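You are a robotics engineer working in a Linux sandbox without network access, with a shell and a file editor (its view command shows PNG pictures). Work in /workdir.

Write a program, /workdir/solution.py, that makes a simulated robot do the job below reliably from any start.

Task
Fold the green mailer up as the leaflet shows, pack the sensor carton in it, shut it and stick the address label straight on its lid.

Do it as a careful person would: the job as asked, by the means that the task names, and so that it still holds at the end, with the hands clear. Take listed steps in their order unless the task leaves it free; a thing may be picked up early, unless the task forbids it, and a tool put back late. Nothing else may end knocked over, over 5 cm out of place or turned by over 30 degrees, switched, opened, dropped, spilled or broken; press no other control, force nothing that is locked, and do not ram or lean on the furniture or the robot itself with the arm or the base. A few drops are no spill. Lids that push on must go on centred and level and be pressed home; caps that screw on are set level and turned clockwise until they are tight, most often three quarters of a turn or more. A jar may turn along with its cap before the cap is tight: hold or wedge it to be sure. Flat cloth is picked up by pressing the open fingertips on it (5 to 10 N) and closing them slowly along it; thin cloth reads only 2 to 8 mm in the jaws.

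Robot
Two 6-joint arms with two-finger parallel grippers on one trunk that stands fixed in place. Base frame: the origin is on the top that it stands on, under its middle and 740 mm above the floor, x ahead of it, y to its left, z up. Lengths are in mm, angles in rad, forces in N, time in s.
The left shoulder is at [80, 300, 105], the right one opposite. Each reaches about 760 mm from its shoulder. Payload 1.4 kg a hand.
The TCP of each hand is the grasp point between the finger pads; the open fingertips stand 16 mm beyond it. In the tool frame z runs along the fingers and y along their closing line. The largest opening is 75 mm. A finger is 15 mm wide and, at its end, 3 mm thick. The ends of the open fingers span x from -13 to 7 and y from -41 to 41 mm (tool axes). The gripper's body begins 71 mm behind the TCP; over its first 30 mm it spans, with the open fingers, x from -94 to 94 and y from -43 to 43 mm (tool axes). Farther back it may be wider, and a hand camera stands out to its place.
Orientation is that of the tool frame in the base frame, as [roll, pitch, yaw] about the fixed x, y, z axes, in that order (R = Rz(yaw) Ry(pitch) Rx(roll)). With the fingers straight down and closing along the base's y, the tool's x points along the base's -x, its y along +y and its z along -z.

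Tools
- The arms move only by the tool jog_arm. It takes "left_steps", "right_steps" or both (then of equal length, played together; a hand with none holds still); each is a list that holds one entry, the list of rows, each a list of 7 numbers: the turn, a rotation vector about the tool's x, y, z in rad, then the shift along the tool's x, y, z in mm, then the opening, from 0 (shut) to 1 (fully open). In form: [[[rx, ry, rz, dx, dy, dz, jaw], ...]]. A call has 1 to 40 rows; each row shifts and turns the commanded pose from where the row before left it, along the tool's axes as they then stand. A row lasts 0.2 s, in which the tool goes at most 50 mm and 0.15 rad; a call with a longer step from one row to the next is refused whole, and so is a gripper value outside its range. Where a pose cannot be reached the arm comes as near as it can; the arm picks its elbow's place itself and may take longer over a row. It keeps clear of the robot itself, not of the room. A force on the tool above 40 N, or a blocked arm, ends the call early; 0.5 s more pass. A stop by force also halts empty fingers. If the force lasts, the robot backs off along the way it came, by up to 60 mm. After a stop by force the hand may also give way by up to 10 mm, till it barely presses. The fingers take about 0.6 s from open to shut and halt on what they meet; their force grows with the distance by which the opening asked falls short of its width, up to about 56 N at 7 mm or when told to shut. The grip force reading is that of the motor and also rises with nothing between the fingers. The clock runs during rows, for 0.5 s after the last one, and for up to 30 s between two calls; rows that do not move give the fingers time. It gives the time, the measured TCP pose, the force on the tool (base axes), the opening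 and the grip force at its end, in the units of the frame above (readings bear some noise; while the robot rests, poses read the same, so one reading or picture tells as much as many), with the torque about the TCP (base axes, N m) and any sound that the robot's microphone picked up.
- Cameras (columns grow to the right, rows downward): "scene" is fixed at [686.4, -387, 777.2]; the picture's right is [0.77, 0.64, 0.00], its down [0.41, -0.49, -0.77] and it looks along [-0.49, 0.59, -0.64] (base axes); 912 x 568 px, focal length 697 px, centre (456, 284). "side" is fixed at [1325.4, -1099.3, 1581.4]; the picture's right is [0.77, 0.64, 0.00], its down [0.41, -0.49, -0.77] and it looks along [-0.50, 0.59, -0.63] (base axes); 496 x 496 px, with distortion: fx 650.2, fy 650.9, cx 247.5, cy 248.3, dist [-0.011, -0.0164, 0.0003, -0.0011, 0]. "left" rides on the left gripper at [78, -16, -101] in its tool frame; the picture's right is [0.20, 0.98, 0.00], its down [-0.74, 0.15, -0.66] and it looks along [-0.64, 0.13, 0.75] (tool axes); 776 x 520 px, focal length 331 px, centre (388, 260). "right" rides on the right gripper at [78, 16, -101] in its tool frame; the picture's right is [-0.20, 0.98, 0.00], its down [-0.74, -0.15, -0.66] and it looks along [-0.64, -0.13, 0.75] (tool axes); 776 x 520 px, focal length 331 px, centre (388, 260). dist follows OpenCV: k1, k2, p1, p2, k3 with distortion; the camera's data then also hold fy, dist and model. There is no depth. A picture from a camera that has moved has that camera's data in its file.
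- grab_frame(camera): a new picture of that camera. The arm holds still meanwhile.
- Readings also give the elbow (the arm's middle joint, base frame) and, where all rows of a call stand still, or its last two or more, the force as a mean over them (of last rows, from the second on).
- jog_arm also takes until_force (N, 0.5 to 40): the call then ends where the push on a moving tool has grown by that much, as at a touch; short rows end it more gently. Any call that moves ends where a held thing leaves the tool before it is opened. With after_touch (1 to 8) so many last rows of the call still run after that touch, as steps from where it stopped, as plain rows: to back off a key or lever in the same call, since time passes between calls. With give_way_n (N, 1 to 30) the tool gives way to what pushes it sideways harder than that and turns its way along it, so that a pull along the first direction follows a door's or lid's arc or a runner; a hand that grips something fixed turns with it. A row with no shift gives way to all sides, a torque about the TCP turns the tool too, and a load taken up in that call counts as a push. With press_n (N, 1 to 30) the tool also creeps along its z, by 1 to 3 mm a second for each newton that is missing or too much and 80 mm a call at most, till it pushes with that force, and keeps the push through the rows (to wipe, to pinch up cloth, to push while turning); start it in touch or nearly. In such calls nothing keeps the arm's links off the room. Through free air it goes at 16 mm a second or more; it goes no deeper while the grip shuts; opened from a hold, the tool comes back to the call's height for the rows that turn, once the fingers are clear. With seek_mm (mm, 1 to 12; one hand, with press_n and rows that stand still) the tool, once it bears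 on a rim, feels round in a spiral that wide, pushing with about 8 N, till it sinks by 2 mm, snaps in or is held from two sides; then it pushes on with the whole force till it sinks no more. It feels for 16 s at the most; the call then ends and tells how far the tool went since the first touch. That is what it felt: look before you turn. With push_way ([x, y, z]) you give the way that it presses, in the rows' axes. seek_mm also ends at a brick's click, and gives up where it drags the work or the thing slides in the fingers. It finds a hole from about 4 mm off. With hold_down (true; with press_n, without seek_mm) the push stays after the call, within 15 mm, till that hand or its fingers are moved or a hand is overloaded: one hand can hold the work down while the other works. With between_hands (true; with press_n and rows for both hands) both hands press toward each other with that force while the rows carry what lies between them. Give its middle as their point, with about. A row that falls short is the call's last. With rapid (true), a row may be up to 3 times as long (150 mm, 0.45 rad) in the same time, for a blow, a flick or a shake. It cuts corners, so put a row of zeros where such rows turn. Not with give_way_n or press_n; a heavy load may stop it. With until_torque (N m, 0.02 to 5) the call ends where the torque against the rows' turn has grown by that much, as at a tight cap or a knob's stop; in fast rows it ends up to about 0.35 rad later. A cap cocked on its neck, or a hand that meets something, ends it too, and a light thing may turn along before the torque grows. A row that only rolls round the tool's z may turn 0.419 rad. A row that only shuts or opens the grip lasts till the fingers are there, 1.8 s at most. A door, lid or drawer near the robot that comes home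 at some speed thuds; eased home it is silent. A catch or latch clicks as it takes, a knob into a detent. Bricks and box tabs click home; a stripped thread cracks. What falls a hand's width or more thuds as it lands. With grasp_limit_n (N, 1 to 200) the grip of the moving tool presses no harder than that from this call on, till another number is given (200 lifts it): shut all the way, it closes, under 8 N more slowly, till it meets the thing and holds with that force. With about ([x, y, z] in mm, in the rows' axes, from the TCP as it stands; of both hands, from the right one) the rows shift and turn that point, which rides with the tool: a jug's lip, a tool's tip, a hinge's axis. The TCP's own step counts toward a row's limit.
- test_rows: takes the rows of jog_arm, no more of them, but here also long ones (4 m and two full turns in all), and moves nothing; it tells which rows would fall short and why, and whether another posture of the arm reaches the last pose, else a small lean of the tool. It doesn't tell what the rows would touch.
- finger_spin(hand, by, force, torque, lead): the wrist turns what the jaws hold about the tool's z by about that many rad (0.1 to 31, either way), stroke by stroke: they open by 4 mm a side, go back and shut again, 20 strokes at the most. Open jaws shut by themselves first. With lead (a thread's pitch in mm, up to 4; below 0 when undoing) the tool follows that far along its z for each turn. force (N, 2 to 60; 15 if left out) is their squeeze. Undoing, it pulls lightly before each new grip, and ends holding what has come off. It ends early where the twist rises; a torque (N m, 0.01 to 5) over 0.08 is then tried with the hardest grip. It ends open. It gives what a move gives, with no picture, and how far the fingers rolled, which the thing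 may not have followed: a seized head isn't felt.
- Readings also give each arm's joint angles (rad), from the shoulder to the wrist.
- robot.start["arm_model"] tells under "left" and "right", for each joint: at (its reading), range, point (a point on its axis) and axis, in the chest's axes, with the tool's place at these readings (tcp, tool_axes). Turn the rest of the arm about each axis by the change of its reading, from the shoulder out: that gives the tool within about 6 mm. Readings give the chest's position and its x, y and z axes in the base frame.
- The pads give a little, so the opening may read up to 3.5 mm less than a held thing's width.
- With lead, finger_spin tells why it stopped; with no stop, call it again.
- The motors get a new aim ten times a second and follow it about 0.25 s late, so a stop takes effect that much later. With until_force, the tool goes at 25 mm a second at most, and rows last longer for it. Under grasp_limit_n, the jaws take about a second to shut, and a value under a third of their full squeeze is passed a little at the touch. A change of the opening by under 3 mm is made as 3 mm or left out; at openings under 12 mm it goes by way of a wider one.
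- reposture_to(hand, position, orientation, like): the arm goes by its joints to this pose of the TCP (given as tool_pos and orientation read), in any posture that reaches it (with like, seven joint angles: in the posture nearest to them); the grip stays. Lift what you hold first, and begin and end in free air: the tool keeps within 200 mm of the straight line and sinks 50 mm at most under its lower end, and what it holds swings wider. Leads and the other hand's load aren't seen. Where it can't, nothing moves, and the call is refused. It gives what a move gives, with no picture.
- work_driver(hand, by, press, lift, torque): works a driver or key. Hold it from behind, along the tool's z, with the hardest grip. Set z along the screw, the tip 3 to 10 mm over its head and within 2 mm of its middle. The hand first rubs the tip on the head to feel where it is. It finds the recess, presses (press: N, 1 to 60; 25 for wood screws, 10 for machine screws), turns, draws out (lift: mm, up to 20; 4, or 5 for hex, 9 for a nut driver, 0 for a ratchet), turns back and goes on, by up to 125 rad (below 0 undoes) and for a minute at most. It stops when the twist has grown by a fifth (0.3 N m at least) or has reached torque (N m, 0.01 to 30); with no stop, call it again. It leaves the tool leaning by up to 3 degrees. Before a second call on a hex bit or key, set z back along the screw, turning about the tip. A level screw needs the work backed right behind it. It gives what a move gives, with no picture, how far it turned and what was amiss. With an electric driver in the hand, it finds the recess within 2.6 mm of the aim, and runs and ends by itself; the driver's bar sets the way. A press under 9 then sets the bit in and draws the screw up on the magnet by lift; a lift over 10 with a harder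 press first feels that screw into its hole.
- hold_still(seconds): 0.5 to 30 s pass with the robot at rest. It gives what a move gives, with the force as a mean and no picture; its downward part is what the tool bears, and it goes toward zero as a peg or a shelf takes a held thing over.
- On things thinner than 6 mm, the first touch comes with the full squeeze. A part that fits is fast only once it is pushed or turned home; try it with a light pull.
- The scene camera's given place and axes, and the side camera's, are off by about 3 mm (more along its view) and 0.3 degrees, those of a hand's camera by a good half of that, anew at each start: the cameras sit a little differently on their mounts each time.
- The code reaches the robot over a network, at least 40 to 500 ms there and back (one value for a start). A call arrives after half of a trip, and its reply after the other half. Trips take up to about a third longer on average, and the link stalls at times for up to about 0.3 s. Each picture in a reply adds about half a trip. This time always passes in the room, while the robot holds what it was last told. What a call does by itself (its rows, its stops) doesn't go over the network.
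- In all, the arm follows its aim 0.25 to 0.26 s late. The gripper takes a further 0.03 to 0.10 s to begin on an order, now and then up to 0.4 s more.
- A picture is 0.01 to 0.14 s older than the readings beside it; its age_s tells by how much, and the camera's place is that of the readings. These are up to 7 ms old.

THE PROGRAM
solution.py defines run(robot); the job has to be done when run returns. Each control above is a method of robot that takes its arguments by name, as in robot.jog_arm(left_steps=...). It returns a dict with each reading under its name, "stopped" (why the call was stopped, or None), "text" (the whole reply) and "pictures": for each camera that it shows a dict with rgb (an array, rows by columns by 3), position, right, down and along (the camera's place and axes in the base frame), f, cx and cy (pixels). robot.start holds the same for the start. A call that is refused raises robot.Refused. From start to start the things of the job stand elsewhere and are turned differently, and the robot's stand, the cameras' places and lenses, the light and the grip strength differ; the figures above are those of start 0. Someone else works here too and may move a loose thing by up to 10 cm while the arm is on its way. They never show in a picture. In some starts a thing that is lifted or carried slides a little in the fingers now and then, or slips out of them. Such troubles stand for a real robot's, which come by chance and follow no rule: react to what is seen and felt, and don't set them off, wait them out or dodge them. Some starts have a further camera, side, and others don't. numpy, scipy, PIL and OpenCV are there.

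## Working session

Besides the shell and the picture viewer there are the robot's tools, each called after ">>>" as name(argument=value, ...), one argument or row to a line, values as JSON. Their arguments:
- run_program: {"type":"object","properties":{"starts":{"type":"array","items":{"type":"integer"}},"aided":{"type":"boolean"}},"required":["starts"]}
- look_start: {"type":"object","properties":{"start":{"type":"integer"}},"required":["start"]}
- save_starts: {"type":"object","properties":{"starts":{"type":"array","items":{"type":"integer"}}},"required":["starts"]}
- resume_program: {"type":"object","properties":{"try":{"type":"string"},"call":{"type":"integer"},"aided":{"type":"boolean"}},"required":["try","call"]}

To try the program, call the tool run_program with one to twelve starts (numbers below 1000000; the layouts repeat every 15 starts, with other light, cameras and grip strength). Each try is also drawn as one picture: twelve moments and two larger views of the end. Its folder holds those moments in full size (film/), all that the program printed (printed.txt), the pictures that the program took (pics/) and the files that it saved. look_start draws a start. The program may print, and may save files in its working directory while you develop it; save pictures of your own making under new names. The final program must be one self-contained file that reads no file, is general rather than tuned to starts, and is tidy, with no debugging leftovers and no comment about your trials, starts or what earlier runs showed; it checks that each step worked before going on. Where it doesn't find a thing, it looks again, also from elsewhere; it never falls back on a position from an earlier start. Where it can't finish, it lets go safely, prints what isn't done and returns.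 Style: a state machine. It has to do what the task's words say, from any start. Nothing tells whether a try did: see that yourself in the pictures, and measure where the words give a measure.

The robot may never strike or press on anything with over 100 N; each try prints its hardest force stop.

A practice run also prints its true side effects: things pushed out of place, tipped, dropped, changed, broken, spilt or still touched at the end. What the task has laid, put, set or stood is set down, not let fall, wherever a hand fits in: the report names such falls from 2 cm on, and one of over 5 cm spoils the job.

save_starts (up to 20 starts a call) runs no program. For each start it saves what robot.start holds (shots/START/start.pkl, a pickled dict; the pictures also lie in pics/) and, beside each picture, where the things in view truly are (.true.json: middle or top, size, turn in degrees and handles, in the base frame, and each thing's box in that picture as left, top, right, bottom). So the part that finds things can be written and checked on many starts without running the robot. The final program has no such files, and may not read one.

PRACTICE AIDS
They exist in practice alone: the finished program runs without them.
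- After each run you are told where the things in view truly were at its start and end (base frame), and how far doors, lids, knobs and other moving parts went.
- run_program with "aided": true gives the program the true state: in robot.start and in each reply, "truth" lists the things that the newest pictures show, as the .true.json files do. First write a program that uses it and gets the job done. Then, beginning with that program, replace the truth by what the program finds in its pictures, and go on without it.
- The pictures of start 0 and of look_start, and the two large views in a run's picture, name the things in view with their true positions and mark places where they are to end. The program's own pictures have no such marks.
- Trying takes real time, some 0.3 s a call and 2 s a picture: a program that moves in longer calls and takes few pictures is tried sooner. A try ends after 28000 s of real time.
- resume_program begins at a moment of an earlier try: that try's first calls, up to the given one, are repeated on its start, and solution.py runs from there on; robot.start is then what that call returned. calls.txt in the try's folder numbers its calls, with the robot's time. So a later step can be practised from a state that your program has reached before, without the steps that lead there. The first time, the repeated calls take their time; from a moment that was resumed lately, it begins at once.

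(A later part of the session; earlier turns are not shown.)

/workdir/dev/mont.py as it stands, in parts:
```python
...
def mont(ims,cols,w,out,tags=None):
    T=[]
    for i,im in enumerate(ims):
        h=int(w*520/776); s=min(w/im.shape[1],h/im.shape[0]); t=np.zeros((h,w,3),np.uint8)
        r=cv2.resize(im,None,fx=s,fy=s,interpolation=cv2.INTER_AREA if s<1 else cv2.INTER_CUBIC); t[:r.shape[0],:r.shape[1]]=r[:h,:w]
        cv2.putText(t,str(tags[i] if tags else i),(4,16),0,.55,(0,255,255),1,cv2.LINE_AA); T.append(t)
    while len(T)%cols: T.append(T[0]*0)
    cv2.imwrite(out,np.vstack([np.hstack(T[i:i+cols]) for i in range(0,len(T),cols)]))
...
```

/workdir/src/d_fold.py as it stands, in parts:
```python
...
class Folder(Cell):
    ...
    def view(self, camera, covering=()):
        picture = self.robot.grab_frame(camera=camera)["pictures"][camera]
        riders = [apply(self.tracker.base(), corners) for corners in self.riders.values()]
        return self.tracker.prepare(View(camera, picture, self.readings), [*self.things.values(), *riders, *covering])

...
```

>>> run_program(
  starts=[424,425,426,427,428,429,430,431,432,433,434,435],
)

```text
start 424: the program ran to its end; ended at 1062 s after 480 calls; force stops 0; side effects: none; picture: runs/082_start424/film.png
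truly, at the start (base frame, mm): green mailer middle [223.0, 279.0, 2.0], turned 112.0 degrees; sensor carton middle [127.0, -106.0, 16.0], turned 90.0 degrees; green mailer inside top [219.0, 278.0, 3.0], turned 112.0 degrees; address label middle [119.0, 564.0, 75.0], turned 90.0 degrees; green mailer front wall middle [302.0, 311.0, 2.0], turned to 0.0 degrees (shut 90.0, open 0.0); green mailer left front ear middle [342.0, 209.0, 2.0], turned to -0.0 degrees (shut 90.0, open 0.0); green mailer right front ear middle [260.0, 413.0, 2.0], turned to -0.0 degrees (shut 90.0, open 0.0); green mailer left outer wall middle [267.0, 171.0, 2.0], turned to -0.0 degrees (shut 90.0, open 0.0); green mailer left wall top middle [279.0, 141.0, 2.0], turned to 0.0 degrees (shut 90.0, open 0.0); green mailer left inner wall middle [291.0, 111.0, 2.0], turned to 0.0 degrees (shut 90.0, open 0.0); green mailer right outer wall middle [179.0, 388.0, 2.0], turned to -0.0 degrees (shut 90.0, open 0.0); green mailer back wall middle [144.0, 247.0, 2.0], turned to -0.0 degrees (shut 90.0, open 0.0); green mailer left back ear middle [186.0, 146.0, 2.0], turned to 0.0 degrees (shut 90.0, open 0.0); green mailer right wall top middle [167.0, 418.0, 2.0], turned to 0.0 degrees (shut 90.0, open 0.0); green mailer right inner wall middle [155.0, 448.0, 2.0], turned to 0.0 degrees (shut 90.0, open 0.0); green mailer right back ear middle [104.0, 350.0, 2.0], turned to 0.0 degrees (shut 90.0, open 0.0)
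truly, at the end (base frame, mm): green mailer middle [338.0, -38.0, 2.0], turned -92.0 degrees; sensor carton middle [343.0, -40.0, 19.0], turned 89.0 degrees; address label middle [337.0, -56.0, 59.0], turned -92.0 degrees; label feeder middle [83.0, 564.0, 38.0], turned 90.0 degrees; green mailer right front ear middle [303.0, -122.0, 30.0], turned to 89.5 degrees (shut 90.0, open 0.0); green mailer right wall top middle [335.0, -123.0, 60.0], turned to 81.6 degrees (shut 90.0, open 0.0)
truly, parts that move: green mailer front wall turns from 90 (shut) to 0 (open) degrees: 0 at the start, 0 to 139.5 on the way, 89.2 at the end; green mailer left front ear turns from 90 (shut) to 0 (open) degrees: -0 at the start, -6.4 to 161.2 on the way, 89.5 at the end; green mailer right front ear turns from 90 (shut) to 0 (open) degrees: -0 at the start, -6.4 to 166.3 on the way, 89.5 at the end; green mailer left outer wall turns from 90 (shut) to 0 (open) degrees: -0 at the start, -0 to 90.4 on the way, 89.5 at the end; green mailer left wall top turns from 90 (shut) to 0 (open) degrees: 0 at the start, 0 to 98.2 on the way, 94.8 at the end; green mailer left inner wall turns from 90 (shut) to 0 (open) degrees: 0 at the start, 0 to 109.3 on the way, 84.5 at the end; green mailer right outer wall turns from 90 (shut) to 0 (open) degrees: -0 at the start, -0.9 to 90.4 on the way, 89.6 at the end; green mailer back wall turns from 90 (shut) to 0 (open) degrees: -0 at the start, -0.1 to 149.8 on the way, 91.3 at the end
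Done.

start 425: the program ran to its end; ended at 983 s after 476 calls; force stops 0; side effects: none; picture: runs/082_start425/film.png
truly, at the start (base frame, mm): green mailer middle [305.0, 215.0, 2.0], turned 90.0 degrees; sensor carton middle [142.0, -128.0, 16.0], turned 90.0 degrees; green mailer inside top [301.0, 215.0, 3.0], turned 90.0 degrees; address label middle [141.0, 542.0, 75.0], turned 90.0 degrees; green mailer right front ear middle [389.0, 325.0, 2.0], turned to -0.0 degrees (shut 90.0, open 0.0); green mailer front wall middle [390.0, 215.0, 2.0], turned to -0.0 degrees (shut 90.0, open 0.0); green mailer right outer wall middle [305.0, 333.0, 2.0], turned to -0.0 degrees (shut 90.0, open 0.0); green mailer right wall top middle [305.0, 365.0, 2.0], turned to 0.0 degrees (shut 90.0, open 0.0); green mailer right inner wall middle [305.0, 397.0, 2.0], turned to 0.0 degrees (shut 90.0, open 0.0); green mailer right back ear middle [221.0, 325.0, 2.0], turned to 0.0 degrees (shut 90.0, open 0.0); green mailer left front ear middle [389.0, 105.0, 2.0], turned to -0.0 degrees (shut 90.0, open 0.0); green mailer back wall middle [219.0, 215.0, 2.0], turned to -0.0 degrees (shut 90.0, open 0.0); green mailer left outer wall middle [305.0, 98.0, 2.0], turned to -0.0 degrees (shut 90.0, open 0.0); green mailer left wall top middle [305.0, 65.0, 2.0], turned to 0.0 degrees (shut 90.0, open 0.0); green mailer left back ear middle [221.0, 105.0, 2.0], turned to 0.0 degrees (shut 90.0, open 0.0); green mailer right lid wing middle [134.0, 313.0, 2.0], turned to 0.0 degrees (shut 90.0, open 0.0)
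truly, at the end (base frame, mm): green mailer middle [333.0, -34.0, 2.0], turned -92.0 degrees; sensor carton middle [339.0, -32.0, 19.0], turned 89.0 degrees; address label middle [333.0, -53.0, 59.0], turned -91.0 degrees; label feeder middle [105.0, 542.0, 38.0], turned 90.0 degrees; valve mount leaflet middle [-261.0, -666.0, 113.0], turned 90.0 degrees
truly, parts that move: green mailer right front ear turns from 90 (shut) to 0 (open) degrees: -0 at the start, -6.9 to 168.3 on the way, 89.5 at the end; green mailer front wall turns from 90 (shut) to 0 (open) degrees: -0 at the start, -0 to 139.7 on the way, 89.2 at the end; green mailer right outer wall turns from 90 (shut) to 0 (open) degrees: -0 at the start, -0 to 90.3 on the way, 89.5 at the end; green mailer right wall top turns from 90 (shut) to 0 (open) degrees: 0 at the start, -0.1 to 98.3 on the way, 93.7 at the end; green mailer right inner wall turns from 90 (shut) to 0 (open) degrees: 0 at the start, -0.1 to 111.6 on the way, 85.6 at the end; green mailer right back ear turns from 90 (shut) to 0 (open) degrees: 0 at the start, -31.1 to 152.6 on the way, 89.5 at the end; green mailer left front ear turns from 90 (shut) to 0 (open) degrees: -0 at the start, -6.9 to 163.6 on the way, 89.5 at the end; green mailer back wall turns from 90 (shut) to 0 (open) degrees: -0 at the start, -0.5 to 149 on the way, 91.2 at the end
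Done.

start 426: the program ran to its end; ended at 1069 s after 503 calls; force stops 0; side effects: none; picture: runs/082_start426/film.png
truly, at the start (base frame, mm): green mailer middle [209.0, 215.0, 2.0], turned 98.0 degrees; sensor carton middle [138.0, -123.0, 16.0], turned 91.0 degrees; green mailer inside top [205.0, 214.0, 3.0], turned 98.0 degrees; address label middle [119.0, 547.0, 75.0], turned 91.0 degrees; green mailer front wall middle [294.0, 227.0, 2.0], turned to 0.0 degrees (shut 90.0, open 0.0); green mailer right front ear middle [277.0, 335.0, 2.0], turned to -0.0 degrees (shut 90.0, open 0.0); green mailer left front ear middle [308.0, 118.0, 2.0], turned to -0.0 degrees (shut 90.0, open 0.0); green mailer right outer wall middle [193.0, 331.0, 2.0], turned to -0.0 degrees (shut 90.0, open 0.0); green mailer right wall top middle [188.0, 363.0, 2.0], turned to 0.0 degrees (shut 90.0, open 0.0); green mailer right inner wall middle [183.0, 395.0, 2.0], turned to 0.0 degrees (shut 90.0, open 0.0); green mailer left outer wall middle [226.0, 98.0, 2.0], turned to -0.0 degrees (shut 90.0, open 0.0); green mailer left wall top middle [230.0, 66.0, 2.0], turned to 0.0 degrees (shut 90.0, open 0.0); green mailer right back ear middle [110.0, 311.0, 2.0], turned to 0.0 degrees (shut 90.0, open 0.0); green mailer back wall middle [124.0, 203.0, 2.0], turned to -0.0 degrees (shut 90.0, open 0.0); green mailer left inner wall middle [235.0, 35.0, 2.0], turned to 0.0 degrees (shut 90.0, open 0.0); green mailer left back ear middle [141.0, 94.0, 2.0], turned to 0.0 degrees (shut 90.0, open 0.0)
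truly, at the end (base frame, mm): green mailer middle [333.0, -31.0, 2.0], turned -90.0 degrees; sensor carton middle [335.0, -27.0, 19.0], turned 90.0 degrees; green mailer inside top [337.0, -31.0, 3.0], turned -90.0 degrees; address label middle [335.0, -52.0, 59.0], turned -90.0 degrees; label feeder middle [83.0, 546.0, 38.0], turned 91.0 degrees
truly, parts that move: green mailer front wall turns from 90 (shut) to 0 (open) degrees: 0 at the start, 0 to 132.4 on the way, 89.2 at the end; green mailer right front ear turns from 90 (shut) to 0 (open) degrees: -0 at the start, -0.2 to 160.3 on the way, 89.5 at the end; green mailer left front ear turns from 90 (shut) to 0 (open) degrees: -0 at the start, -0 to 160.8 on the way, 89.5 at the end; green mailer right outer wall turns from 90 (shut) to 0 (open) degrees: -0 at the start, -0 to 90.3 on the way, 89.6 at the end; green mailer right wall top turns from 90 (shut) to 0 (open) degrees: 0 at the start, -0.1 to 98.2 on the way, 82.3 at the end; green mailer right inner wall turns from 90 (shut) to 0 (open) degrees: 0 at the start, -0.1 to 110.7 on the way, 96.9 at the end; green mailer left outer wall turns from 90 (shut) to 0 (open) degrees: -0 at the start, -0 to 90.4 on the way, 89.5 at the end; green mailer left wall top turns from 90 (shut) to 0 (open) degrees: 0 at the start, -0.1 to 98.3 on the way, 93.9 at the end
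Done.

start 427: the program ran to its end; ended at 1089 s after 479 calls; force stops 0; side effects: post box on the floor; post goods on the floor; picture: runs/082_start427/film.png
truly, at the start (base frame, mm): green mailer middle [259.0, 301.0, 2.0], turned 81.0 degrees; sensor carton middle [145.0, -125.0, 16.0], turned 91.0 degrees; green mailer inside top [255.0, 301.0, 3.0], turned 81.0 degrees; address label middle [127.0, 544.0, 75.0], turned 91.0 degrees; green mailer front wall middle [343.0, 287.0, 2.0], turned to 0.0 degrees (shut 90.0, open 0.0); green mailer right front ear middle [359.0, 396.0, 2.0], turned to -0.0 degrees (shut 90.0, open 0.0); green mailer left front ear middle [325.0, 179.0, 2.0], turned to -0.0 degrees (shut 90.0, open 0.0); green mailer right outer wall middle [277.0, 417.0, 2.0], turned to -0.0 degrees (shut 90.0, open 0.0); green mailer right wall top middle [282.0, 449.0, 2.0], turned to 0.0 degrees (shut 90.0, open 0.0); green mailer left outer wall middle [240.0, 184.0, 2.0], turned to -0.0 degrees (shut 90.0, open 0.0); green mailer right inner wall middle [287.0, 480.0, 2.0], turned to 0.0 degrees (shut 90.0, open 0.0); green mailer left wall top middle [235.0, 152.0, 2.0], turned to 0.0 degrees (shut 90.0, open 0.0); green mailer back wall middle [174.0, 314.0, 2.0], turned to -0.0 degrees (shut 90.0, open 0.0); green mailer right back ear middle [193.0, 422.0, 2.0], turned to 0.0 degrees (shut 90.0, open 0.0); green mailer left inner wall middle [230.0, 121.0, 2.0], turned to 0.0 degrees (shut 90.0, open 0.0); green mailer left back ear middle [158.0, 205.0, 2.0], turned to 0.0 degrees (shut 90.0, open 0.0)
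truly, at the end (base frame, mm): green mailer middle [260.0, -65.0, -682.0], turned -75.0 degrees; sensor carton middle [590.0, 236.0, -724.0], turned 131.0 degrees; address label middle [127.0, 544.0, 75.0], turned 91.0 degrees; label feeder middle [92.0, 544.0, 38.0], turned 91.0 degrees
truly, parts that move: green mailer front wall turns from 90 (shut) to 0 (open) degrees: 0 at the start, 0 to 140.1 on the way, 89.5 at the end; green mailer right front ear turns from 90 (shut) to 0 (open) degrees: -0 at the start, -7.6 to 160.1 on the way, 89.5 at the end; green mailer left front ear turns from 90 (shut) to 0 (open) degrees: -0 at the start, -7.6 to 164.3 on the way, 89.5 at the end; green mailer right outer wall turns from 90 (shut) to 0 (open) degrees: -0 at the start, -0 to 89.9 on the way, 89.6 at the end; green mailer right wall top turns from 90 (shut) to 0 (open) degrees: 0 at the start, -0.1 to 98.4 on the way, 82.4 at the end; green mailer left outer wall turns from 90 (shut) to 0 (open) degrees: -0 at the start, -0 to 90.4 on the way, 89.6 at the end; green mailer right inner wall turns from 90 (shut) to 0 (open) degrees: 0 at the start, -0.1 to 107.1 on the way, 96.9 at the end; green mailer left wall top turns from 90 (shut) to 0 (open) degrees: 0 at the start, -0.1 to 98.1 on the way, 81 at the end
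Trying again to fold the lid's flaps and lead them in: the hands were stopped at the lid.
Trying again to fold the lid's flaps and lead them in: lost sight of the mailer.
Trying again to fold the lid's flaps and lead them in: lost sight of the mailer.
Trying again to fold the lid's flaps and lead them in: lost sight of the mailer.
Trying again to fold the lid's flaps and lead them in: lost sight of the mailer.
Trying again to fold the lid's flaps and lead them in: lost sight of the mailer.
Not done: could not fold the lid's flaps and lead them in, nor do what comes after that.

start 428: the program ran to its end; ended at 1096 s after 503 calls; force stops 0; side effects: none; picture: runs/082_start428/film.png
truly, at the start (base frame, mm): green mailer middle [192.0, 220.0, 2.0], turned 81.0 degrees; sensor carton middle [122.0, -114.0, 16.0], turned 89.0 degrees; green mailer inside top [188.0, 221.0, 3.0], turned 81.0 degrees; address label middle [130.0, 556.0, 75.0], turned 89.0 degrees; green mailer right front ear middle [292.0, 316.0, 2.0], turned to -0.0 degrees (shut 90.0, open 0.0); green mailer front wall middle [276.0, 207.0, 2.0], turned to 0.0 degrees (shut 90.0, open 0.0); green mailer right outer wall middle [210.0, 337.0, 2.0], turned to -0.0 degrees (shut 90.0, open 0.0); green mailer right wall top middle [214.0, 369.0, 2.0], turned to 0.0 degrees (shut 90.0, open 0.0); green mailer right inner wall middle [219.0, 400.0, 2.0], turned to 0.0 degrees (shut 90.0, open 0.0); green mailer left front ear middle [258.0, 99.0, 2.0], turned to -0.0 degrees (shut 90.0, open 0.0); green mailer right back ear middle [125.0, 342.0, 2.0], turned to 0.0 degrees (shut 90.0, open 0.0); green mailer left outer wall middle [174.0, 104.0, 2.0], turned to -0.0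 degrees (shut 90.0, open 0.0); green mailer back wall middle [107.0, 233.0, 2.0], turned to -0.0 degrees (shut 90.0, open 0.0); green mailer left wall top middle [169.0, 72.0, 2.0], turned to 0.0 degrees (shut 90.0, open 0.0); green mailer left inner wall middle [164.0, 41.0, 2.0], turned to 0.0 degrees (shut 90.0, open 0.0); green mailer left back ear middle [92.0, 125.0, 2.0], turned to 0.0 degrees (shut 90.0, open 0.0)
truly, at the end (base frame, mm): green mailer middle [337.0, -38.0, 2.0], turned -90.0 degrees; sensor carton middle [338.0, -35.0, 19.0], turned 89.0 degrees; address label middle [339.0, -56.0, 59.0], turned -89.0 degrees; label feeder middle [94.0, 556.0, 38.0], turned 89.0 degrees
truly, parts that move: green mailer right front ear turns from 90 (shut) to 0 (open) degrees: -0 at the start, -7.1 to 155.8 on the way, 89.5 at the end; green mailer front wall turns from 90 (shut) to 0 (open) degrees: 0 at the start, 0 to 139.9 on the way, 89.2 at the end; green mailer right outer wall turns from 90 (shut) to 0 (open) degrees: -0 at the start, -0 to 90.3 on the way, 89.6 at the end; green mailer right wall top turns from 90 (shut) to 0 (open) degrees: 0 at the start, -0.1 to 98.4 on the way, 81 at the end; green mailer right inner wall turns from 90 (shut) to 0 (open) degrees: 0 at the start, -0.1 to 103.8 on the way, 98.2 at the end; green mailer left front ear turns from 90 (shut) to 0 (open) degrees: -0 at the start, -7.1 to 161.6 on the way, 89.5 at the end; green mailer right back ear turns from 90 (shut) to 0 (open) degrees: 0 at the start, -29.2 to 146.3 on the way, 89.5 at the end; green mailer left outer wall turns from 90 (shut) to 0 (open) degrees: -0 at the start, -0.2 to 90.4 on the way, 89.5 at the end
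Done.

start 429: the program ran to its end; ended at 1276 s after 595 calls; force stops 3, the hardest at 44 N; side effects: post box right roll is still touched; post box right inner is still touched; picture: runs/082_start429/film.png
truly, at the start (base frame, mm): green mailer middle [227.0, 192.0, 2.0], turned 120.0 degrees; sensor carton middle [126.0, -121.0, 16.0], turned 89.0 degrees; green mailer inside top [224.0, 190.0, 3.0], turned 120.0 degrees; address label middle [138.0, 549.0, 75.0], turned 89.0 degrees; green mailer front wall middle [301.0, 235.0, 2.0], turned to 0.0 degrees (shut 90.0, open 0.0); green mailer right front ear middle [245.0, 329.0, 2.0], turned to -0.0 degrees (shut 90.0, open 0.0); green mailer left front ear middle [355.0, 140.0, 2.0], turned to -0.0 degrees (shut 90.0, open 0.0); green mailer right outer wall middle [168.0, 294.0, 2.0], turned to -0.0 degrees (shut 90.0, open 0.0); green mailer left outer wall middle [286.0, 91.0, 2.0], turned to -0.0 degrees (shut 90.0, open 0.0); green mailer right wall top middle [152.0, 322.0, 2.0], turned to 0.0 degrees (shut 90.0, open 0.0); green mailer left wall top middle [303.0, 63.0, 2.0], turned to 0.0 degrees (shut 90.0, open 0.0); green mailer right inner wall middle [136.0, 349.0, 2.0], turned to 0.0 degrees (shut 90.0, open 0.0); green mailer left inner wall middle [319.0, 35.0, 2.0], turned to 0.0 degrees (shut 90.0, open 0.0); green mailer back wall middle [153.0, 149.0, 2.0], turned to -0.0 degrees (shut 90.0, open 0.0); green mailer right back ear middle [99.0, 245.0, 2.0], turned to 0.0 degrees (shut 90.0, open 0.0); green mailer left back ear middle [210.0, 55.0, 2.0], turned to 0.0 degrees (shut 90.0, open 0.0)
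truly, at the end (base frame, mm): green mailer middle [122.0, -595.0, 79.0], turned 30.0 degrees; sensor carton middle [126.0, -121.0, 16.0], turned 89.0 degrees; green mailer inside top [125.0, -598.0, 78.0], turned 30.0 degrees; address label middle [138.0, 549.0, 75.0], turned 89.0 degrees; green mailer right outer wall middle [168.0, -566.0, 170.0], turned to -59.9 degrees (shut 90.0, open 0.0); green mailer right inner wall middle [184.0, -556.0, 197.0], turned to 113.1 degrees (shut 90.0, open 0.0); green mailer right front ear middle [184.0, -511.0, 128.0], turned to 46.3 degrees (shut 90.0, open 0.0); green mailer right wall top middle [159.0, -568.0, 201.0], turned to 7.6 degrees (shut 90.0, open 0.0); green mailer right back ear middle [222.0, -599.0, 119.0], turned to 83.2 degrees (shut 90.0, open 0.0); green mailer front wall middle [113.0, -532.0, 56.0], turned to 79.0 degrees (shut 90.0, open 0.0); label feeder middle [102.0, 550.0, 38.0], turned 89.0 degrees; green mailer back wall middle [171.0, -653.0, 66.0], turned to 56.9 degrees (shut 90.0, open 0.0); green mailer right lid wing middle [297.0, -640.0, 90.0], turned to -1.0 degrees (shut 90.0, open 0.0); green mailer left front ear middle [75.0, -583.0, -6.0], turned to 91.0 degrees (shut 90.0, open 0.0); green mailer lid middle [237.0, -674.0, 20.0], turned to -1.0 degrees (shut 90.0, open 0.0); green mailer left outer wall middle [61.0, -632.0, -12.0], turned to 25.0 degrees (shut 90.0, open 0.0)
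truly, parts that move: green mailer front wall turns from 90 (shut) to 0 (open) degrees: 0 at the start, 0 to 139.3 on the way, 79 at the end; green mailer right front ear turns from 90 (shut) to 0 (open) degrees: -0 at the start, -6.7 to 164.8 on the way, 46.3 at the end; green mailer left front ear turns from 90 (shut) to 0 (open) degrees: -0 at the start, -6.7 to 169.8 on the way, 91 at the end; green mailer right outer wall turns from 90 (shut) to 0 (open) degrees: -0 at the start, -136.9 to 90.5 on the way, -59.9 at the end; green mailer left outer wall turns from 90 (shut) to 0 (open) degrees: -0 at the start, -6 to 92 on the way, 25 at the end; green mailer right wall top turns from 90 (shut) to 0 (open) degrees: 0 at the start, -5.5 to 57.4 on the way, 7.6 at the end; green mailer left wall top turns from 90 (shut) to 0 (open) degrees: 0 at the start, 0 to 40.8 on the way, 17.7 at the end; green mailer right inner wall turns from 90 (shut) to 0 (open) degrees: 0 at the start, -0.1 to 124.1 on the way, 113.1 at the end
Trying again to roll the side walls over and click them home: the mailer is not where it was.
Trying again to roll the side walls over and click them home: the left arm did not get through.
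Trying again to roll the side walls over and click them home: the tabs of a side did not go home.
Trying again to roll the side walls over and click them home: the tabs of a side did not go home.
Trying again to roll the side walls over and click them home: lost sight of the mailer.
Trying again to roll the side walls over and click them home: lost sight of the mailer.
Not done: could not roll the side walls over and click them home, nor do what comes after that.

start 430: the program ran to its end; ended at 1060 s after 475 calls; force stops 0; side effects: none; picture: runs/082_start430/film.png
truly, at the start (base frame, mm): green mailer middle [287.0, 187.0, 2.0], turned 66.0 degrees; sensor carton middle [126.0, -119.0, 16.0], turned 89.0 degrees; green mailer inside top [283.0, 189.0, 3.0], turned 66.0 degrees; address label middle [140.0, 551.0, 75.0], turned 89.0 degrees; green mailer right front ear middle [408.0, 254.0, 2.0], turned to -0.0 degrees (shut 90.0, open 0.0); green mailer right wall top middle [347.0, 325.0, 2.0], turned to 0.0 degrees (shut 90.0, open 0.0); green mailer right outer wall middle [334.0, 295.0, 2.0], turned to -0.0 degrees (shut 90.0, open 0.0); green mailer right inner wall middle [359.0, 354.0, 2.0], turned to 0.0 degrees (shut 90.0, open 0.0); green mailer front wall middle [365.0, 153.0, 2.0], turned to 0.0 degrees (shut 90.0, open 0.0); green mailer right back ear middle [253.0, 322.0, 2.0], turned to 0.0 degrees (shut 90.0, open 0.0); green mailer back wall middle [208.0, 222.0, 2.0], turned to -0.0 degrees (shut 90.0, open 0.0); green mailer right lid wing middle [170.0, 346.0, 2.0], turned to 0.0 degrees (shut 90.0, open 0.0); green mailer left front ear middle [320.0, 53.0, 2.0], turned to -0.0 degrees (shut 90.0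, open 0.0); green mailer left outer wall middle [240.0, 80.0, 2.0], turned to -0.0 degrees (shut 90.0, open 0.0); green mailer lid middle [131.0, 255.0, 2.0], turned to -0.0 degrees (shut 90.0, open 0.0); green mailer left back ear middle [166.0, 121.0, 2.0], turned to 0.0 degrees (shut 90.0, open 0.0)
truly, at the end (base frame, mm): green mailer middle [335.0, -37.0, 2.0], turned -92.0 degrees; sensor carton middle [336.0, -36.0, 19.0], turned 88.0 degrees; green mailer inside top [339.0, -37.0, 3.0], turned -92.0 degrees; address label middle [332.0, -57.0, 59.0], turned -90.0 degrees; label feeder middle [104.0, 552.0, 38.0], turned 89.0 degrees; mailer leaflet middle [-164.0, 231.0, 133.0], turned 91.0 degrees
truly, parts that move: green mailer right front ear turns from 90 (shut) to 0 (open) degrees: -0 at the start, -7.6 to 160.2 on the way, 89.5 at the end; green mailer right wall top turns from 90 (shut) to 0 (open) degrees: 0 at the start, -0.1 to 98.2 on the way, 82.7 at the end; green mailer right outer wall turns from 90 (shut) to 0 (open) degrees: -0 at the start, -0 to 90.4 on the way, 89.6 at the end; green mailer right inner wall turns from 90 (shut) to 0 (open) degrees: 0 at the start, 0 to 102.8 on the way, 96.5 at the end; green mailer front wall turns from 90 (shut) to 0 (open) degrees: 0 at the start, 0 to 140.1 on the way, 89.2 at the end; green mailer right back ear turns from 90 (shut) to 0 (open) degrees: 0 at the start, -31.3 to 154 on the way, 89.5 at the end; green mailer back wall turns from 90 (shut) to 0 (open) degrees: -0 at the start, -1.2 to 149.1 on the way, 91.2 at the end; green mailer right lid wing turns from 90 (shut) to 0 (open) degrees: 0 at the start, -32 to 142.8 on the way, 89 at the end
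Done.

start 431: the program ran to its end; ended at 1035 s after 479 calls; force stops 0; side effects: none; picture: runs/082_start431/film.png
truly, at the start (base frame, mm): green mailer middle [216.0, 303.0, 2.0], turned 111.0 degrees; sensor carton middle [114.0, -47.0, 16.0], turned 79.0 degrees; green mailer inside top [212.0, 301.0, 3.0], turned 111.0 degrees; address label middle [84.0, 590.0, 75.0], turned 89.0 degrees; green mailer left front ear middle [333.0, 230.0, 2.0], turned to -0.0 degrees (shut 90.0, open 0.0); green mailer front wall middle [295.0, 333.0, 2.0], turned to 0.0 degrees (shut 90.0, open 0.0); green mailer left outer wall middle [257.0, 193.0, 2.0], turned to -0.0 degrees (shut 90.0, open 0.0); green mailer left wall top middle [269.0, 163.0, 2.0], turned to 0.0 degrees (shut 90.0, open 0.0); green mailer right front ear middle [255.0, 435.0, 2.0], turned to -0.0 degrees (shut 90.0, open 0.0); green mailer left inner wall middle [280.0, 133.0, 2.0], turned to 0.0 degrees (shut 90.0, open 0.0); green mailer right outer wall middle [174.0, 413.0, 2.0], turned to -0.0 degrees (shut 90.0, open 0.0); green mailer left back ear middle [176.0, 170.0, 2.0], turned to 0.0 degrees (shut 90.0, open 0.0); green mailer back wall middle [136.0, 272.0, 2.0], turned to -0.0 degrees (shut 90.0, open 0.0); green mailer right wall top middle [162.0, 443.0, 2.0], turned to 0.0 degrees (shut 90.0, open 0.0); green mailer right inner wall middle [151.0, 473.0, 2.0], turned to 0.0 degrees (shut 90.0, open 0.0); green mailer right back ear middle [98.0, 375.0, 2.0], turned to 0.0 degrees (shut 90.0, open 0.0)
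truly, at the end (base frame, mm): green mailer middle [302.0, -36.0, 2.0], turned -89.0 degrees; sensor carton middle [309.0, -38.0, 19.0], turned 91.0 degrees; green mailer inside top [306.0, -36.0, 3.0], turned -89.0 degrees; address label middle [302.0, -58.0, 59.0], turned -89.0 degrees; label feeder middle [48.0, 591.0, 38.0], turned 89.0 degrees; green mailer right wall top middle [303.0, -121.0, 60.0], turned to 83.0 degrees (shut 90.0, open 0.0); green mailer right front ear middle [271.0, -121.0, 30.0], turned to 89.5 degrees (shut 90.0, open 0.0); green mailer right outer wall middle [303.0, -124.0, 31.0], turned to 89.6 degrees (shut 90.0, open 0.0)
truly, parts that move: green mailer left front ear turns from 90 (shut) to 0 (open) degrees: -0 at the start, -6.5 to 162.2 on the way, 89.5 at the end; green mailer front wall turns from 90 (shut) to 0 (open) degrees: 0 at the start, 0 to 139.2 on the way, 89.2 at the end; green mailer left outer wall turns from 90 (shut) to 0 (open) degrees: -0 at the start, -0.2 to 90.4 on the way, 89.5 at the end; green mailer left wall top turns from 90 (shut) to 0 (open) degrees: 0 at the start, 0 to 98.1 on the way, 94.3 at the end; green mailer right front ear turns from 90 (shut) to 0 (open) degrees: -0 at the start, -6.5 to 159.6 on the way, 89.5 at the end; green mailer left inner wall turns from 90 (shut) to 0 (open) degrees: 0 at the start, 0 to 112.2 on the way, 84.9 at the end; green mailer right outer wall turns from 90 (shut) to 0 (open) degrees: -0 at the start, -0.2 to 90.4 on the way, 89.6 at the end; green mailer left back ear turns from 90 (shut) to 0 (open) degrees: 0 at the start, -13.3 to 156.7 on the way, 89.5 at the end
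Done.

start 432: the program ran to its end; ended at 1031 s after 480 calls; force stops 1, the hardest at 40 N; side effects: none; picture: runs/082_start432/film.png
truly, at the start (base frame, mm): green mailer middle [282.0, 221.0, 2.0], turned 106.0 degrees; sensor carton middle [138.0, -110.0, 16.0], turned 90.0 degrees; green mailer inside top [278.0, 220.0, 3.0], turned 106.0 degrees; address label middle [129.0, 560.0, 75.0], turned 90.0 degrees; green mailer front wall middle [364.0, 244.0, 2.0], turned to 0.0 degrees (shut 90.0, open 0.0); green mailer right front ear middle [332.0, 349.0, 2.0], turned to -0.0 degrees (shut 90.0, open 0.0); green mailer right outer wall middle [249.0, 334.0, 2.0], turned to -0.0 degrees (shut 90.0, open 0.0); green mailer left front ear middle [393.0, 138.0, 2.0], turned to -0.0 degrees (shut 90.0, open 0.0); green mailer right wall top middle [241.0, 365.0, 2.0], turned to 0.0 degrees (shut 90.0, open 0.0); green mailer right inner wall middle [232.0, 395.0, 2.0], turned to 0.0 degrees (shut 90.0, open 0.0); green mailer left outer wall middle [314.0, 108.0, 2.0], turned to -0.0 degrees (shut 90.0, open 0.0); green mailer back wall middle [199.0, 197.0, 2.0], turned to -0.0 degrees (shut 90.0, open 0.0); green mailer right back ear middle [171.0, 303.0, 2.0], turned to 0.0 degrees (shut 90.0, open 0.0); green mailer left wall top middle [323.0, 77.0, 2.0], turned to 0.0 degrees (shut 90.0, open 0.0); green mailer left inner wall middle [332.0, 46.0, 2.0], turned to 0.0 degrees (shut 90.0, open 0.0); green mailer left back ear middle [231.0, 92.0, 2.0], turned to 0.0 degrees (shut 90.0, open 0.0)
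truly, at the end (base frame, mm): green mailer middle [339.0, -36.0, 2.0], turned -90.0 degrees; sensor carton middle [341.0, -36.0, 19.0], turned 90.0 degrees; green mailer inside top [343.0, -36.0, 3.0], turned -90.0 degrees; address label middle [340.0, -55.0, 59.0], turned -90.0 degrees; label feeder middle [93.0, 559.0, 38.0], turned 90.0 degrees
truly, parts that move: green mailer front wall turns from 90 (shut) to 0 (open) degrees: 0 at the start, 0 to 139.6 on the way, 89.2 at the end; green mailer right front ear turns from 90 (shut) to 0 (open) degrees: -0 at the start, -6.7 to 165.6 on the way, 89.5 at the end; green mailer right outer wall turns from 90 (shut) to 0 (open) degrees: -0 at the start, -0 to 90.4 on the way, 89.6 at the end; green mailer left front ear turns from 90 (shut) to 0 (open) degrees: -0 at the start, -6.7 to 159.7 on the way, 89.5 at the end; green mailer right wall top turns from 90 (shut) to 0 (open) degrees: 0 at the start, -0.1 to 98.3 on the way, 82.2 at the end; green mailer right inner wall turns from 90 (shut) to 0 (open) degrees: 0 at the start, -0.1 to 104.8 on the way, 97 at the end; green mailer left outer wall turns from 90 (shut) to 0 (open) degrees: -0 at the start, -0.1 to 90.4 on the way, 89.6 at the end; green mailer back wall turns from 90 (shut) to 0 (open) degrees: -0 at the start, -1.4 to 148.9 on the way, 91.2 at the end
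Done.

start 433: the program ran to its end; ended at 1083 s after 495 calls; force stops 0; side effects: none; picture: runs/082_start433/film.png
truly, at the start (base frame, mm): green mailer middle [262.0, 288.0, 2.0], turned 68.0 degrees; sensor carton middle [134.0, -110.0, 16.0], turned 90.0 degrees; green mailer inside top [258.0, 289.0, 3.0], turned 68.0 degrees; address label middle [129.0, 560.0, 75.0], turned 90.0 degrees; green mailer right front ear middle [382.0, 357.0, 2.0], turned to -0.0 degrees (shut 90.0, open 0.0); green mailer front wall middle [341.0, 255.0, 2.0], turned to 0.0 degrees (shut 90.0, open 0.0); green mailer right outer wall middle [307.0, 396.0, 2.0], turned to -0.0 degrees (shut 90.0, open 0.0); green mailer right wall top middle [319.0, 426.0, 2.0], turned to 0.0 degrees (shut 90.0, open 0.0); green mailer right inner wall middle [331.0, 456.0, 2.0], turned to 0.0 degrees (shut 90.0, open 0.0); green mailer left front ear middle [298.0, 154.0, 2.0], turned to -0.0 degrees (shut 90.0, open 0.0); green mailer right back ear middle [226.0, 421.0, 2.0], turned to 0.0 degrees (shut 90.0, open 0.0); green mailer left outer wall middle [217.0, 179.0, 2.0], turned to -0.0 degrees (shut 90.0, open 0.0); green mailer back wall middle [183.0, 321.0, 2.0], turned to -0.0 degrees (shut 90.0, open 0.0); green mailer left wall top middle [205.0, 149.0, 2.0], turned to 0.0 degrees (shut 90.0, open 0.0); green mailer left back ear middle [142.0, 218.0, 2.0], turned to 0.0 degrees (shut 90.0, open 0.0); green mailer left inner wall middle [193.0, 120.0, 2.0], turned to 0.0 degrees (shut 90.0, open 0.0)
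truly, at the end (base frame, mm): green mailer middle [339.0, -33.0, 2.0], turned -91.0 degrees; sensor carton middle [340.0, -30.0, 19.0], turned 89.0 degrees; address label middle [340.0, -52.0, 59.0], turned -91.0 degrees; label feeder middle [93.0, 560.0, 38.0], turned 90.0 degrees
truly, parts that move: green mailer right front ear turns from 90 (shut) to 0 (open) degrees: -0 at the start, -6.3 to 164.9 on the way, 89.5 at the end; green mailer front wall turns from 90 (shut) to 0 (open) degrees: 0 at the start, 0 to 139.1 on the way, 89.3 at the end; green mailer right outer wall turns from 90 (shut) to 0 (open) degrees: -0 at the start, -0 to 90.4 on the way, 89.5 at the end; green mailer right wall top turns from 90 (shut) to 0 (open) degrees: 0 at the start, 0 to 98.4 on the way, 93.7 at the end; green mailer right inner wall turns from 90 (shut) to 0 (open) degrees: 0 at the start, 0 to 111 on the way, 85.6 at the end; green mailer left front ear turns from 90 (shut) to 0 (open) degrees: -0 at the start, -6.3 to 161.2 on the way, 89.5 at the end; green mailer right back ear turns from 90 (shut) to 0 (open) degrees: 0 at the start, -28.2 to 147.2 on the way, 89.5 at the end; green mailer left outer wall turns from 90 (shut) to 0 (open) degrees: -0 at the start, -0 to 90.4 on the way, 89.5 at the end
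Done.

start 434: the program ran to its end; ended at 1030 s after 486 calls; force stops 0; side effects: none; picture: runs/082_start434/film.png
truly, at the start (base frame, mm): green mailer middle [241.0, 208.0, 2.0], turned 58.0 degrees; sensor carton middle [125.0, -127.0, 16.0], turned 89.0 degrees; green mailer inside top [237.0, 210.0, 3.0], turned 58.0 degrees; address label middle [131.0, 543.0, 75.0], turned 89.0 degrees; green mailer right front ear middle [370.0, 257.0, 2.0], turned to -0.0 degrees (shut 90.0, open 0.0); green mailer right wall top middle [320.0, 335.0, 2.0], turned to 0.0 degrees (shut 90.0, open 0.0); green mailer right inner wall middle [337.0, 362.0, 2.0], turned to 0.0 degrees (shut 90.0, open 0.0); green mailer right outer wall middle [303.0, 308.0, 2.0], turned to -0.0 degrees (shut 90.0, open 0.0); green mailer front wall middle [313.0, 163.0, 2.0], turned to 0.0 degrees (shut 90.0, open 0.0); green mailer right back ear middle [227.0, 346.0, 2.0], turned to 0.0 degrees (shut 90.0, open 0.0); green mailer back wall middle [168.0, 253.0, 2.0], turned to -0.0 degrees (shut 90.0, open 0.0); green mailer right lid wing middle [148.0, 382.0, 2.0], turned to 0.0 degrees (shut 90.0, open 0.0); green mailer left front ear middle [254.0, 70.0, 2.0], turned to -0.0 degrees (shut 90.0, open 0.0); green mailer left outer wall middle [178.0, 108.0, 2.0], turned to -0.0 degrees (shut 90.0, open 0.0); green mailer lid middle [97.0, 298.0, 2.0], turned to -0.0 degrees (shut 90.0, open 0.0); green mailer left back ear middle [111.0, 159.0, 2.0], turned to 0.0 degrees (shut 90.0, open 0.0)
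truly, at the end (base frame, mm): green mailer middle [331.0, -34.0, 2.0], turned -90.0 degrees; sensor carton middle [333.0, -33.0, 19.0], turned 91.0 degrees; green mailer inside top [335.0, -34.0, 3.0], turned -90.0 degrees; address label middle [332.0, -54.0, 59.0], turned -89.0 degrees; label feeder middle [95.0, 544.0, 38.0], turned 89.0 degrees
truly, parts that move: green mailer right front ear turns from 90 (shut) to 0 (open) degrees: -0 at the start, -8.3 to 161.6 on the way, 89.5 at the end; green mailer right wall top turns from 90 (shut) to 0 (open) degrees: 0 at the start, 0 to 98.3 on the way, 82.2 at the end; green mailer right inner wall turns from 90 (shut) to 0 (open) degrees: 0 at the start, 0 to 110.4 on the way, 97 at the end; green mailer right outer wall turns from 90 (shut) to 0 (open) degrees: -0 at the start, -0 to 90.3 on the way, 89.6 at the end; green mailer front wall turns from 90 (shut) to 0 (open) degrees: 0 at the start, 0 to 140.4 on the way, 89.2 at the end; green mailer right back ear turns from 90 (shut) to 0 (open) degrees: 0 at the start, -31 to 149 on the way, 89.5 at the end; green mailer back wall turns from 90 (shut) to 0 (open) degrees: -0 at the start, -0.2 to 149 on the way, 91.2 at the end; green mailer right lid wing turns from 90 (shut) to 0 (open) degrees: 0 at the start, -31.9 to 142.9 on the way, 89 at the end
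Done.

start 435: the program ran to its end; ended at 1090 s after 494 calls; force stops 0; side effects: none; picture: runs/082_start435/film.png
truly, at the start (base frame, mm): green mailer middle [261.0, 243.0, 2.0], turned 127.0 degrees; sensor carton middle [125.0, -120.0, 16.0], turned 89.0 degrees; green mailer inside top [258.0, 241.0, 3.0], turned 127.0 degrees; address label middle [138.0, 550.0, 75.0], turned 89.0 degrees; green mailer front wall middle [330.0, 294.0, 2.0], turned to 0.0 degrees (shut 90.0, open 0.0); green mailer left front ear middle [395.0, 206.0, 2.0], turned to -0.0 degrees (shut 90.0, open 0.0); green mailer right front ear middle [263.0, 382.0, 2.0], turned to -0.0 degrees (shut 90.0, open 0.0); green mailer left outer wall middle [332.0, 149.0, 2.0], turned to -0.0 degrees (shut 90.0, open 0.0); green mailer left wall top middle [351.0, 123.0, 2.0], turned to 0.0 degrees (shut 90.0, open 0.0); green mailer left inner wall middle [370.0, 98.0, 2.0], turned to 0.0 degrees (shut 90.0, open 0.0); green mailer right outer wall middle [191.0, 338.0, 2.0], turned to -0.0 degrees (shut 90.0, open 0.0); green mailer back wall middle [193.0, 192.0, 2.0], turned to -0.0 degrees (shut 90.0, open 0.0); green mailer left back ear middle [260.0, 105.0, 2.0], turned to 0.0 degrees (shut 90.0, open 0.0); green mailer right wall top middle [172.0, 363.0, 2.0], turned to 0.0 degrees (shut 90.0, open 0.0); green mailer right inner wall middle [153.0, 389.0, 2.0], turned to 0.0 degrees (shut 90.0, open 0.0); green mailer right back ear middle [128.0, 281.0, 2.0], turned to 0.0 degrees (shut 90.0, open 0.0)
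truly, at the end (base frame, mm): green mailer middle [340.0, -33.0, 2.0], turned -90.0 degrees; sensor carton middle [347.0, -33.0, 19.0], turned 91.0 degrees; green mailer inside top [344.0, -33.0, 3.0], turned -90.0 degrees; address label middle [340.0, -54.0, 59.0], turned -89.0 degrees; label feeder middle [102.0, 551.0, 38.0], turned 89.0 degrees
truly, parts that move: green mailer front wall turns from 90 (shut) to 0 (open) degrees: 0 at the start, 0 to 139.5 on the way, 89.3 at the end; green mailer left front ear turns from 90 (shut) to 0 (open) degrees: -0 at the start, -6.7 to 162.2 on the way, 89.5 at the end; green mailer right front ear turns from 90 (shut) to 0 (open) degrees: -0 at the start, -6.7 to 163.1 on the way, 89.5 at the end; green mailer left outer wall turns from 90 (shut) to 0 (open) degrees: -0 at the start, -0 to 90.4 on the way, 89.6 at the end; green mailer left wall top turns from 90 (shut) to 0 (open) degrees: 0 at the start, 0 to 98.3 on the way, 94.7 at the end; green mailer left inner wall turns from 90 (shut) to 0 (open) degrees: 0 at the start, 0 to 110.8 on the way, 84.6 at the end; green mailer right outer wall turns from 90 (shut) to 0 (open) degrees: -0 at the start, -0.1 to 90.4 on the way, 89.6 at the end; green mailer back wall turns from 90 (shut) to 0 (open) degrees: -0 at the start, -0.5 to 149.4 on the way, 91.1 at the end
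Done.
```

```bash
cd /workdir/dev; ls ../runs/082_start427/pics | grep png | tail -26 | tr '\n' ' '; echo; tail -n +400 ../runs/082_start427/calls.txt | tr '\n' ';' | sed 's/jog_arm/J/g; s/grab_frame/G/g; s/ s / /g'; echo; ls ../runs/082_start429/pics | grep png | tail -76 | tr '\n' ' '; ls ../runs/082_start427/film
```

```text
435_right.png 436_scene.png 439_left.png 440_scene.png 447_left.png 448_scene.png 451_right.png 452_scene.png 455_left.png 456_scene.png 463_left.png 464_scene.png 467_right.png 468_scene.png 471_left.png 472_scene.png 479_left.png 480_scene.png 483_right.png 484_scene.png 487_left.png 488_scene.png 495_left.png 496_scene.png 499_right.png 500_scene.png 
400 878.1 J;401 878.3 G;402 878.6 G;403 882.7 J;404 882.9 test_rows;405 889.8 J;406 890.7 reposture_to;407 894.7 J;408 899.7 J;409 900.0 G;410 900.3 G;411 906.2 J;412 910.9 J;413 911.1 G;414 911.4 G;415 913.6 test_rows;416 920.3 J;417 920.5 G;418 920.8 G;419 924.6 J;420 924.9 test_rows;421 931.8 J;422 932.7 reposture_to;423 936.8 J;424 942.3 J;425 942.5 G;426 942.8 G;427 948.6 J;428 954.0 J;429 954.1 G;430 954.4 G;431 957.0 test_rows;432 963.6 J;433 963.8 G;434 964.1 G;435 969.0 J;436 969.3 test_rows;437 976.2 J;438 977.1 reposture_to;439 981.2 J;440 986.3 J;441 986.5 G;442 986.8 G;443 992.0 J;444 997.2 J;445 997.4 G;446 997.7 G;447 1000.0 test_rows;448 1006.7 J;449 1006.9 G;450 1007.2 G;451 1012.0 J;452 1012.3 test_rows;453 1019.2 J;454 1020.1 reposture_to;455 1024.1 J;456 1029.3 J;457 1029.5 G;458 1029.8 G;459 1035.0 J;460 1039.7 J;461 1039.9 G;462 1040.2 G;463 1042.8 test_rows;464 1049.8 J;465 1049.9 G;466 1050.2 G;467 1054.0 J;468 1054.3 test_rows;469 1061.2 J;470 1062.2 reposture_to;471 1066.4 J;472 1071.8 J;473 1072.0 G;474 1072.2 G;475 1077.3 J;476 1082.2 J;477 1082.4 G;478 1082.7 G;479 1088.9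 J;
284_right.png 285_scene.png 292_right.png 293_scene.png 299_right.png 300_scene.png 310_left.png 311_scene.png 318_left.png 319_scene.png 322_left.png 323_scene.png 330_left.png 331_scene.png 337_left.png 338_scene.png 342_left.png 343_scene.png 346_right.png 347_scene.png 350_left.png 351_scene.png 360_left.png 361_scene.png 364_right.png 365_scene.png 375_left.png 376_scene.png 387_left.png 388_scene.png 391_left.png 392_scene.png 438_left.png 439_scene.png 440_left.png 441_scene.png 454_left.png 455_scene.png 458_right.png 459_scene.png 461_right.png 462_scene.png 471_right.png 472_scene.png 475_left.png 476_scene.png 486_right.png 487_scene.png 522_right.png 523_scene.png 532_left.png 533_scene.png 536_right.png 537_scene.png 540_left.png 541_scene.png 550_right.png 551_scene.png 580_right.png 581_scene.png 588_left.png 589_scene.png 592_right.png 593_scene.png 597_left.png 598_scene.png 602_left.png 603_scene.png 606_right.png 607_scene.png 611_left.png 612_scene.png 616_left.png 617_scene.png 620_right.png 621_scene.png 00_0s.png
01_87s.png
02_181s.png
03_397s.png
04_527s.png
05_665s.png
06_796s.png
07_858s.png
08_911s.png
09_987s.png
10_1040s.png
11_1089s.png
```

View /workdir/runs/082_start427/film.png

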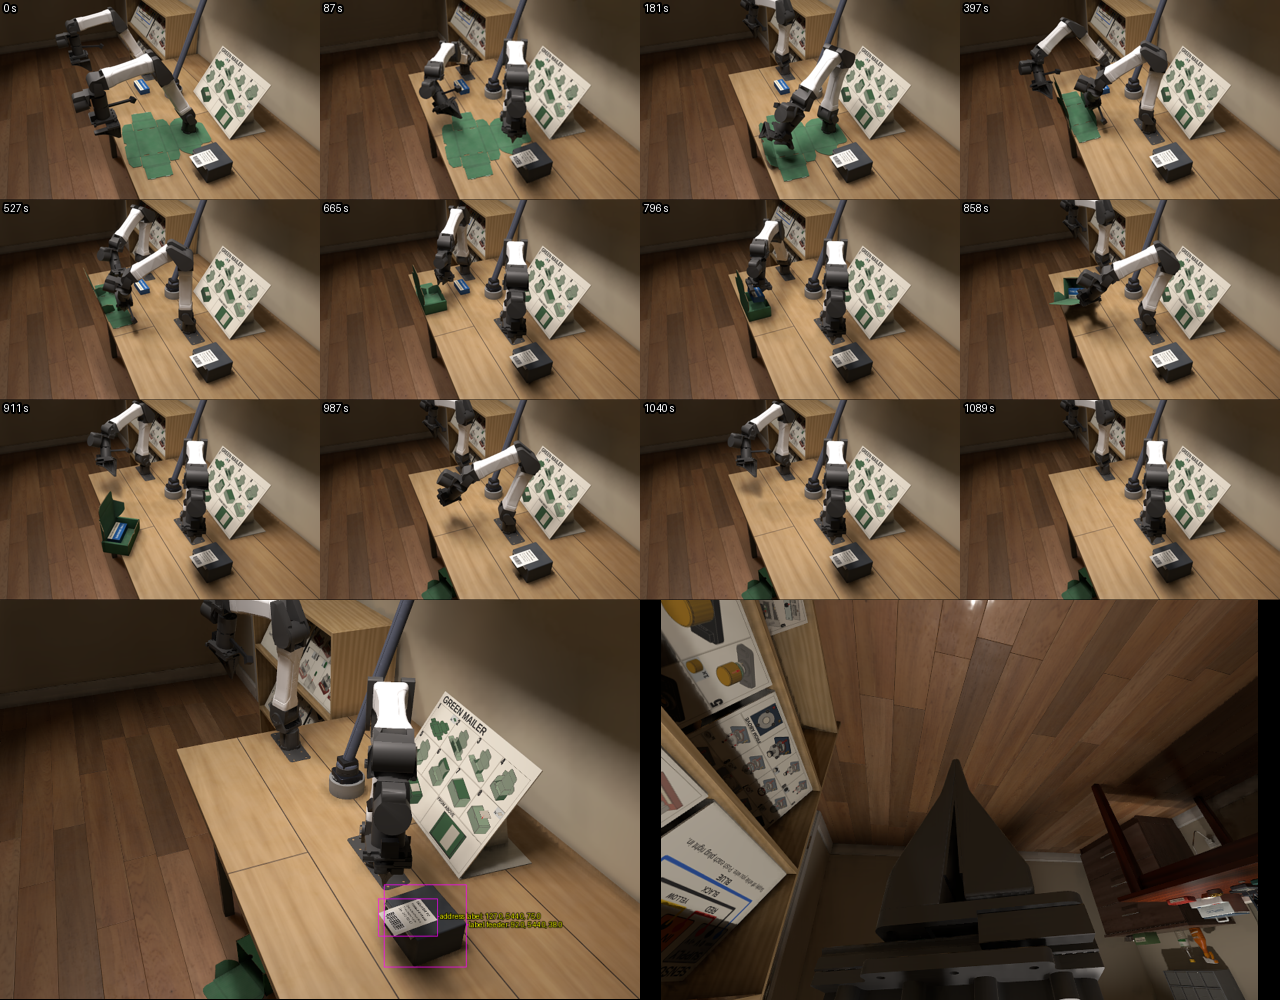

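```bash
cd /workdir/dev; sed -n 372,403p ../runs/082_start427/calls.txt | tr '\n' ';' | sed 's/jog_arm/J/g; s/grab_frame/G/g; s/ s / /g'; echo; L=$(ls ../runs/082_start427/pics | grep png | awk -F_ '$1>=385 && $1<=448{print $1}' | tr '\n' ' '); echo $L; python3 - $L <<'P'
import sys,glob,cv2,numpy as np,mont
d='/workdir/runs/082_start427'; F=[glob.glob(f'{d}/pics/{n}_*.png')[0] for n in sys.argv[1:]]
F=F[-18:]
mont.mont([np.clip(255*(cv2.imread(f)/255.)**(1/1.4),0,255).astype(np.uint8) for f in F],4,430,'/workdir/v/m.png',[f.split('/')[-1][:-4] for f in F])
P
```

```text
372 804.2 G;373 805.8 test_rows;374 812.5 J;375 812.8 G;376 813.1 G;377 816.2 test_rows;378 824.9 J;379 826.4 J;380 826.6 G;381 826.9 G;382 829.5 J;383 830.6 J;384 834.9 J;385 835.8 J;386 837.9 J;387 838.3 test_rows;388 843.6 J;389 844.5 reposture_to;390 852.0 J;391 852.9 reposture_to;392 857.9 J;393 858.2 G;394 858.4 G;395 864.1 J;396 868.9 J;397 869.1 G;398 869.4 G;399 871.4 test_rows;400 878.1 J;401 878.3 G;402 878.6 G;403 882.7 J;
387 388 393 394 397 398 402 403 415 416 419 420 423 424 431 432 435 436 439 440 447 448
```

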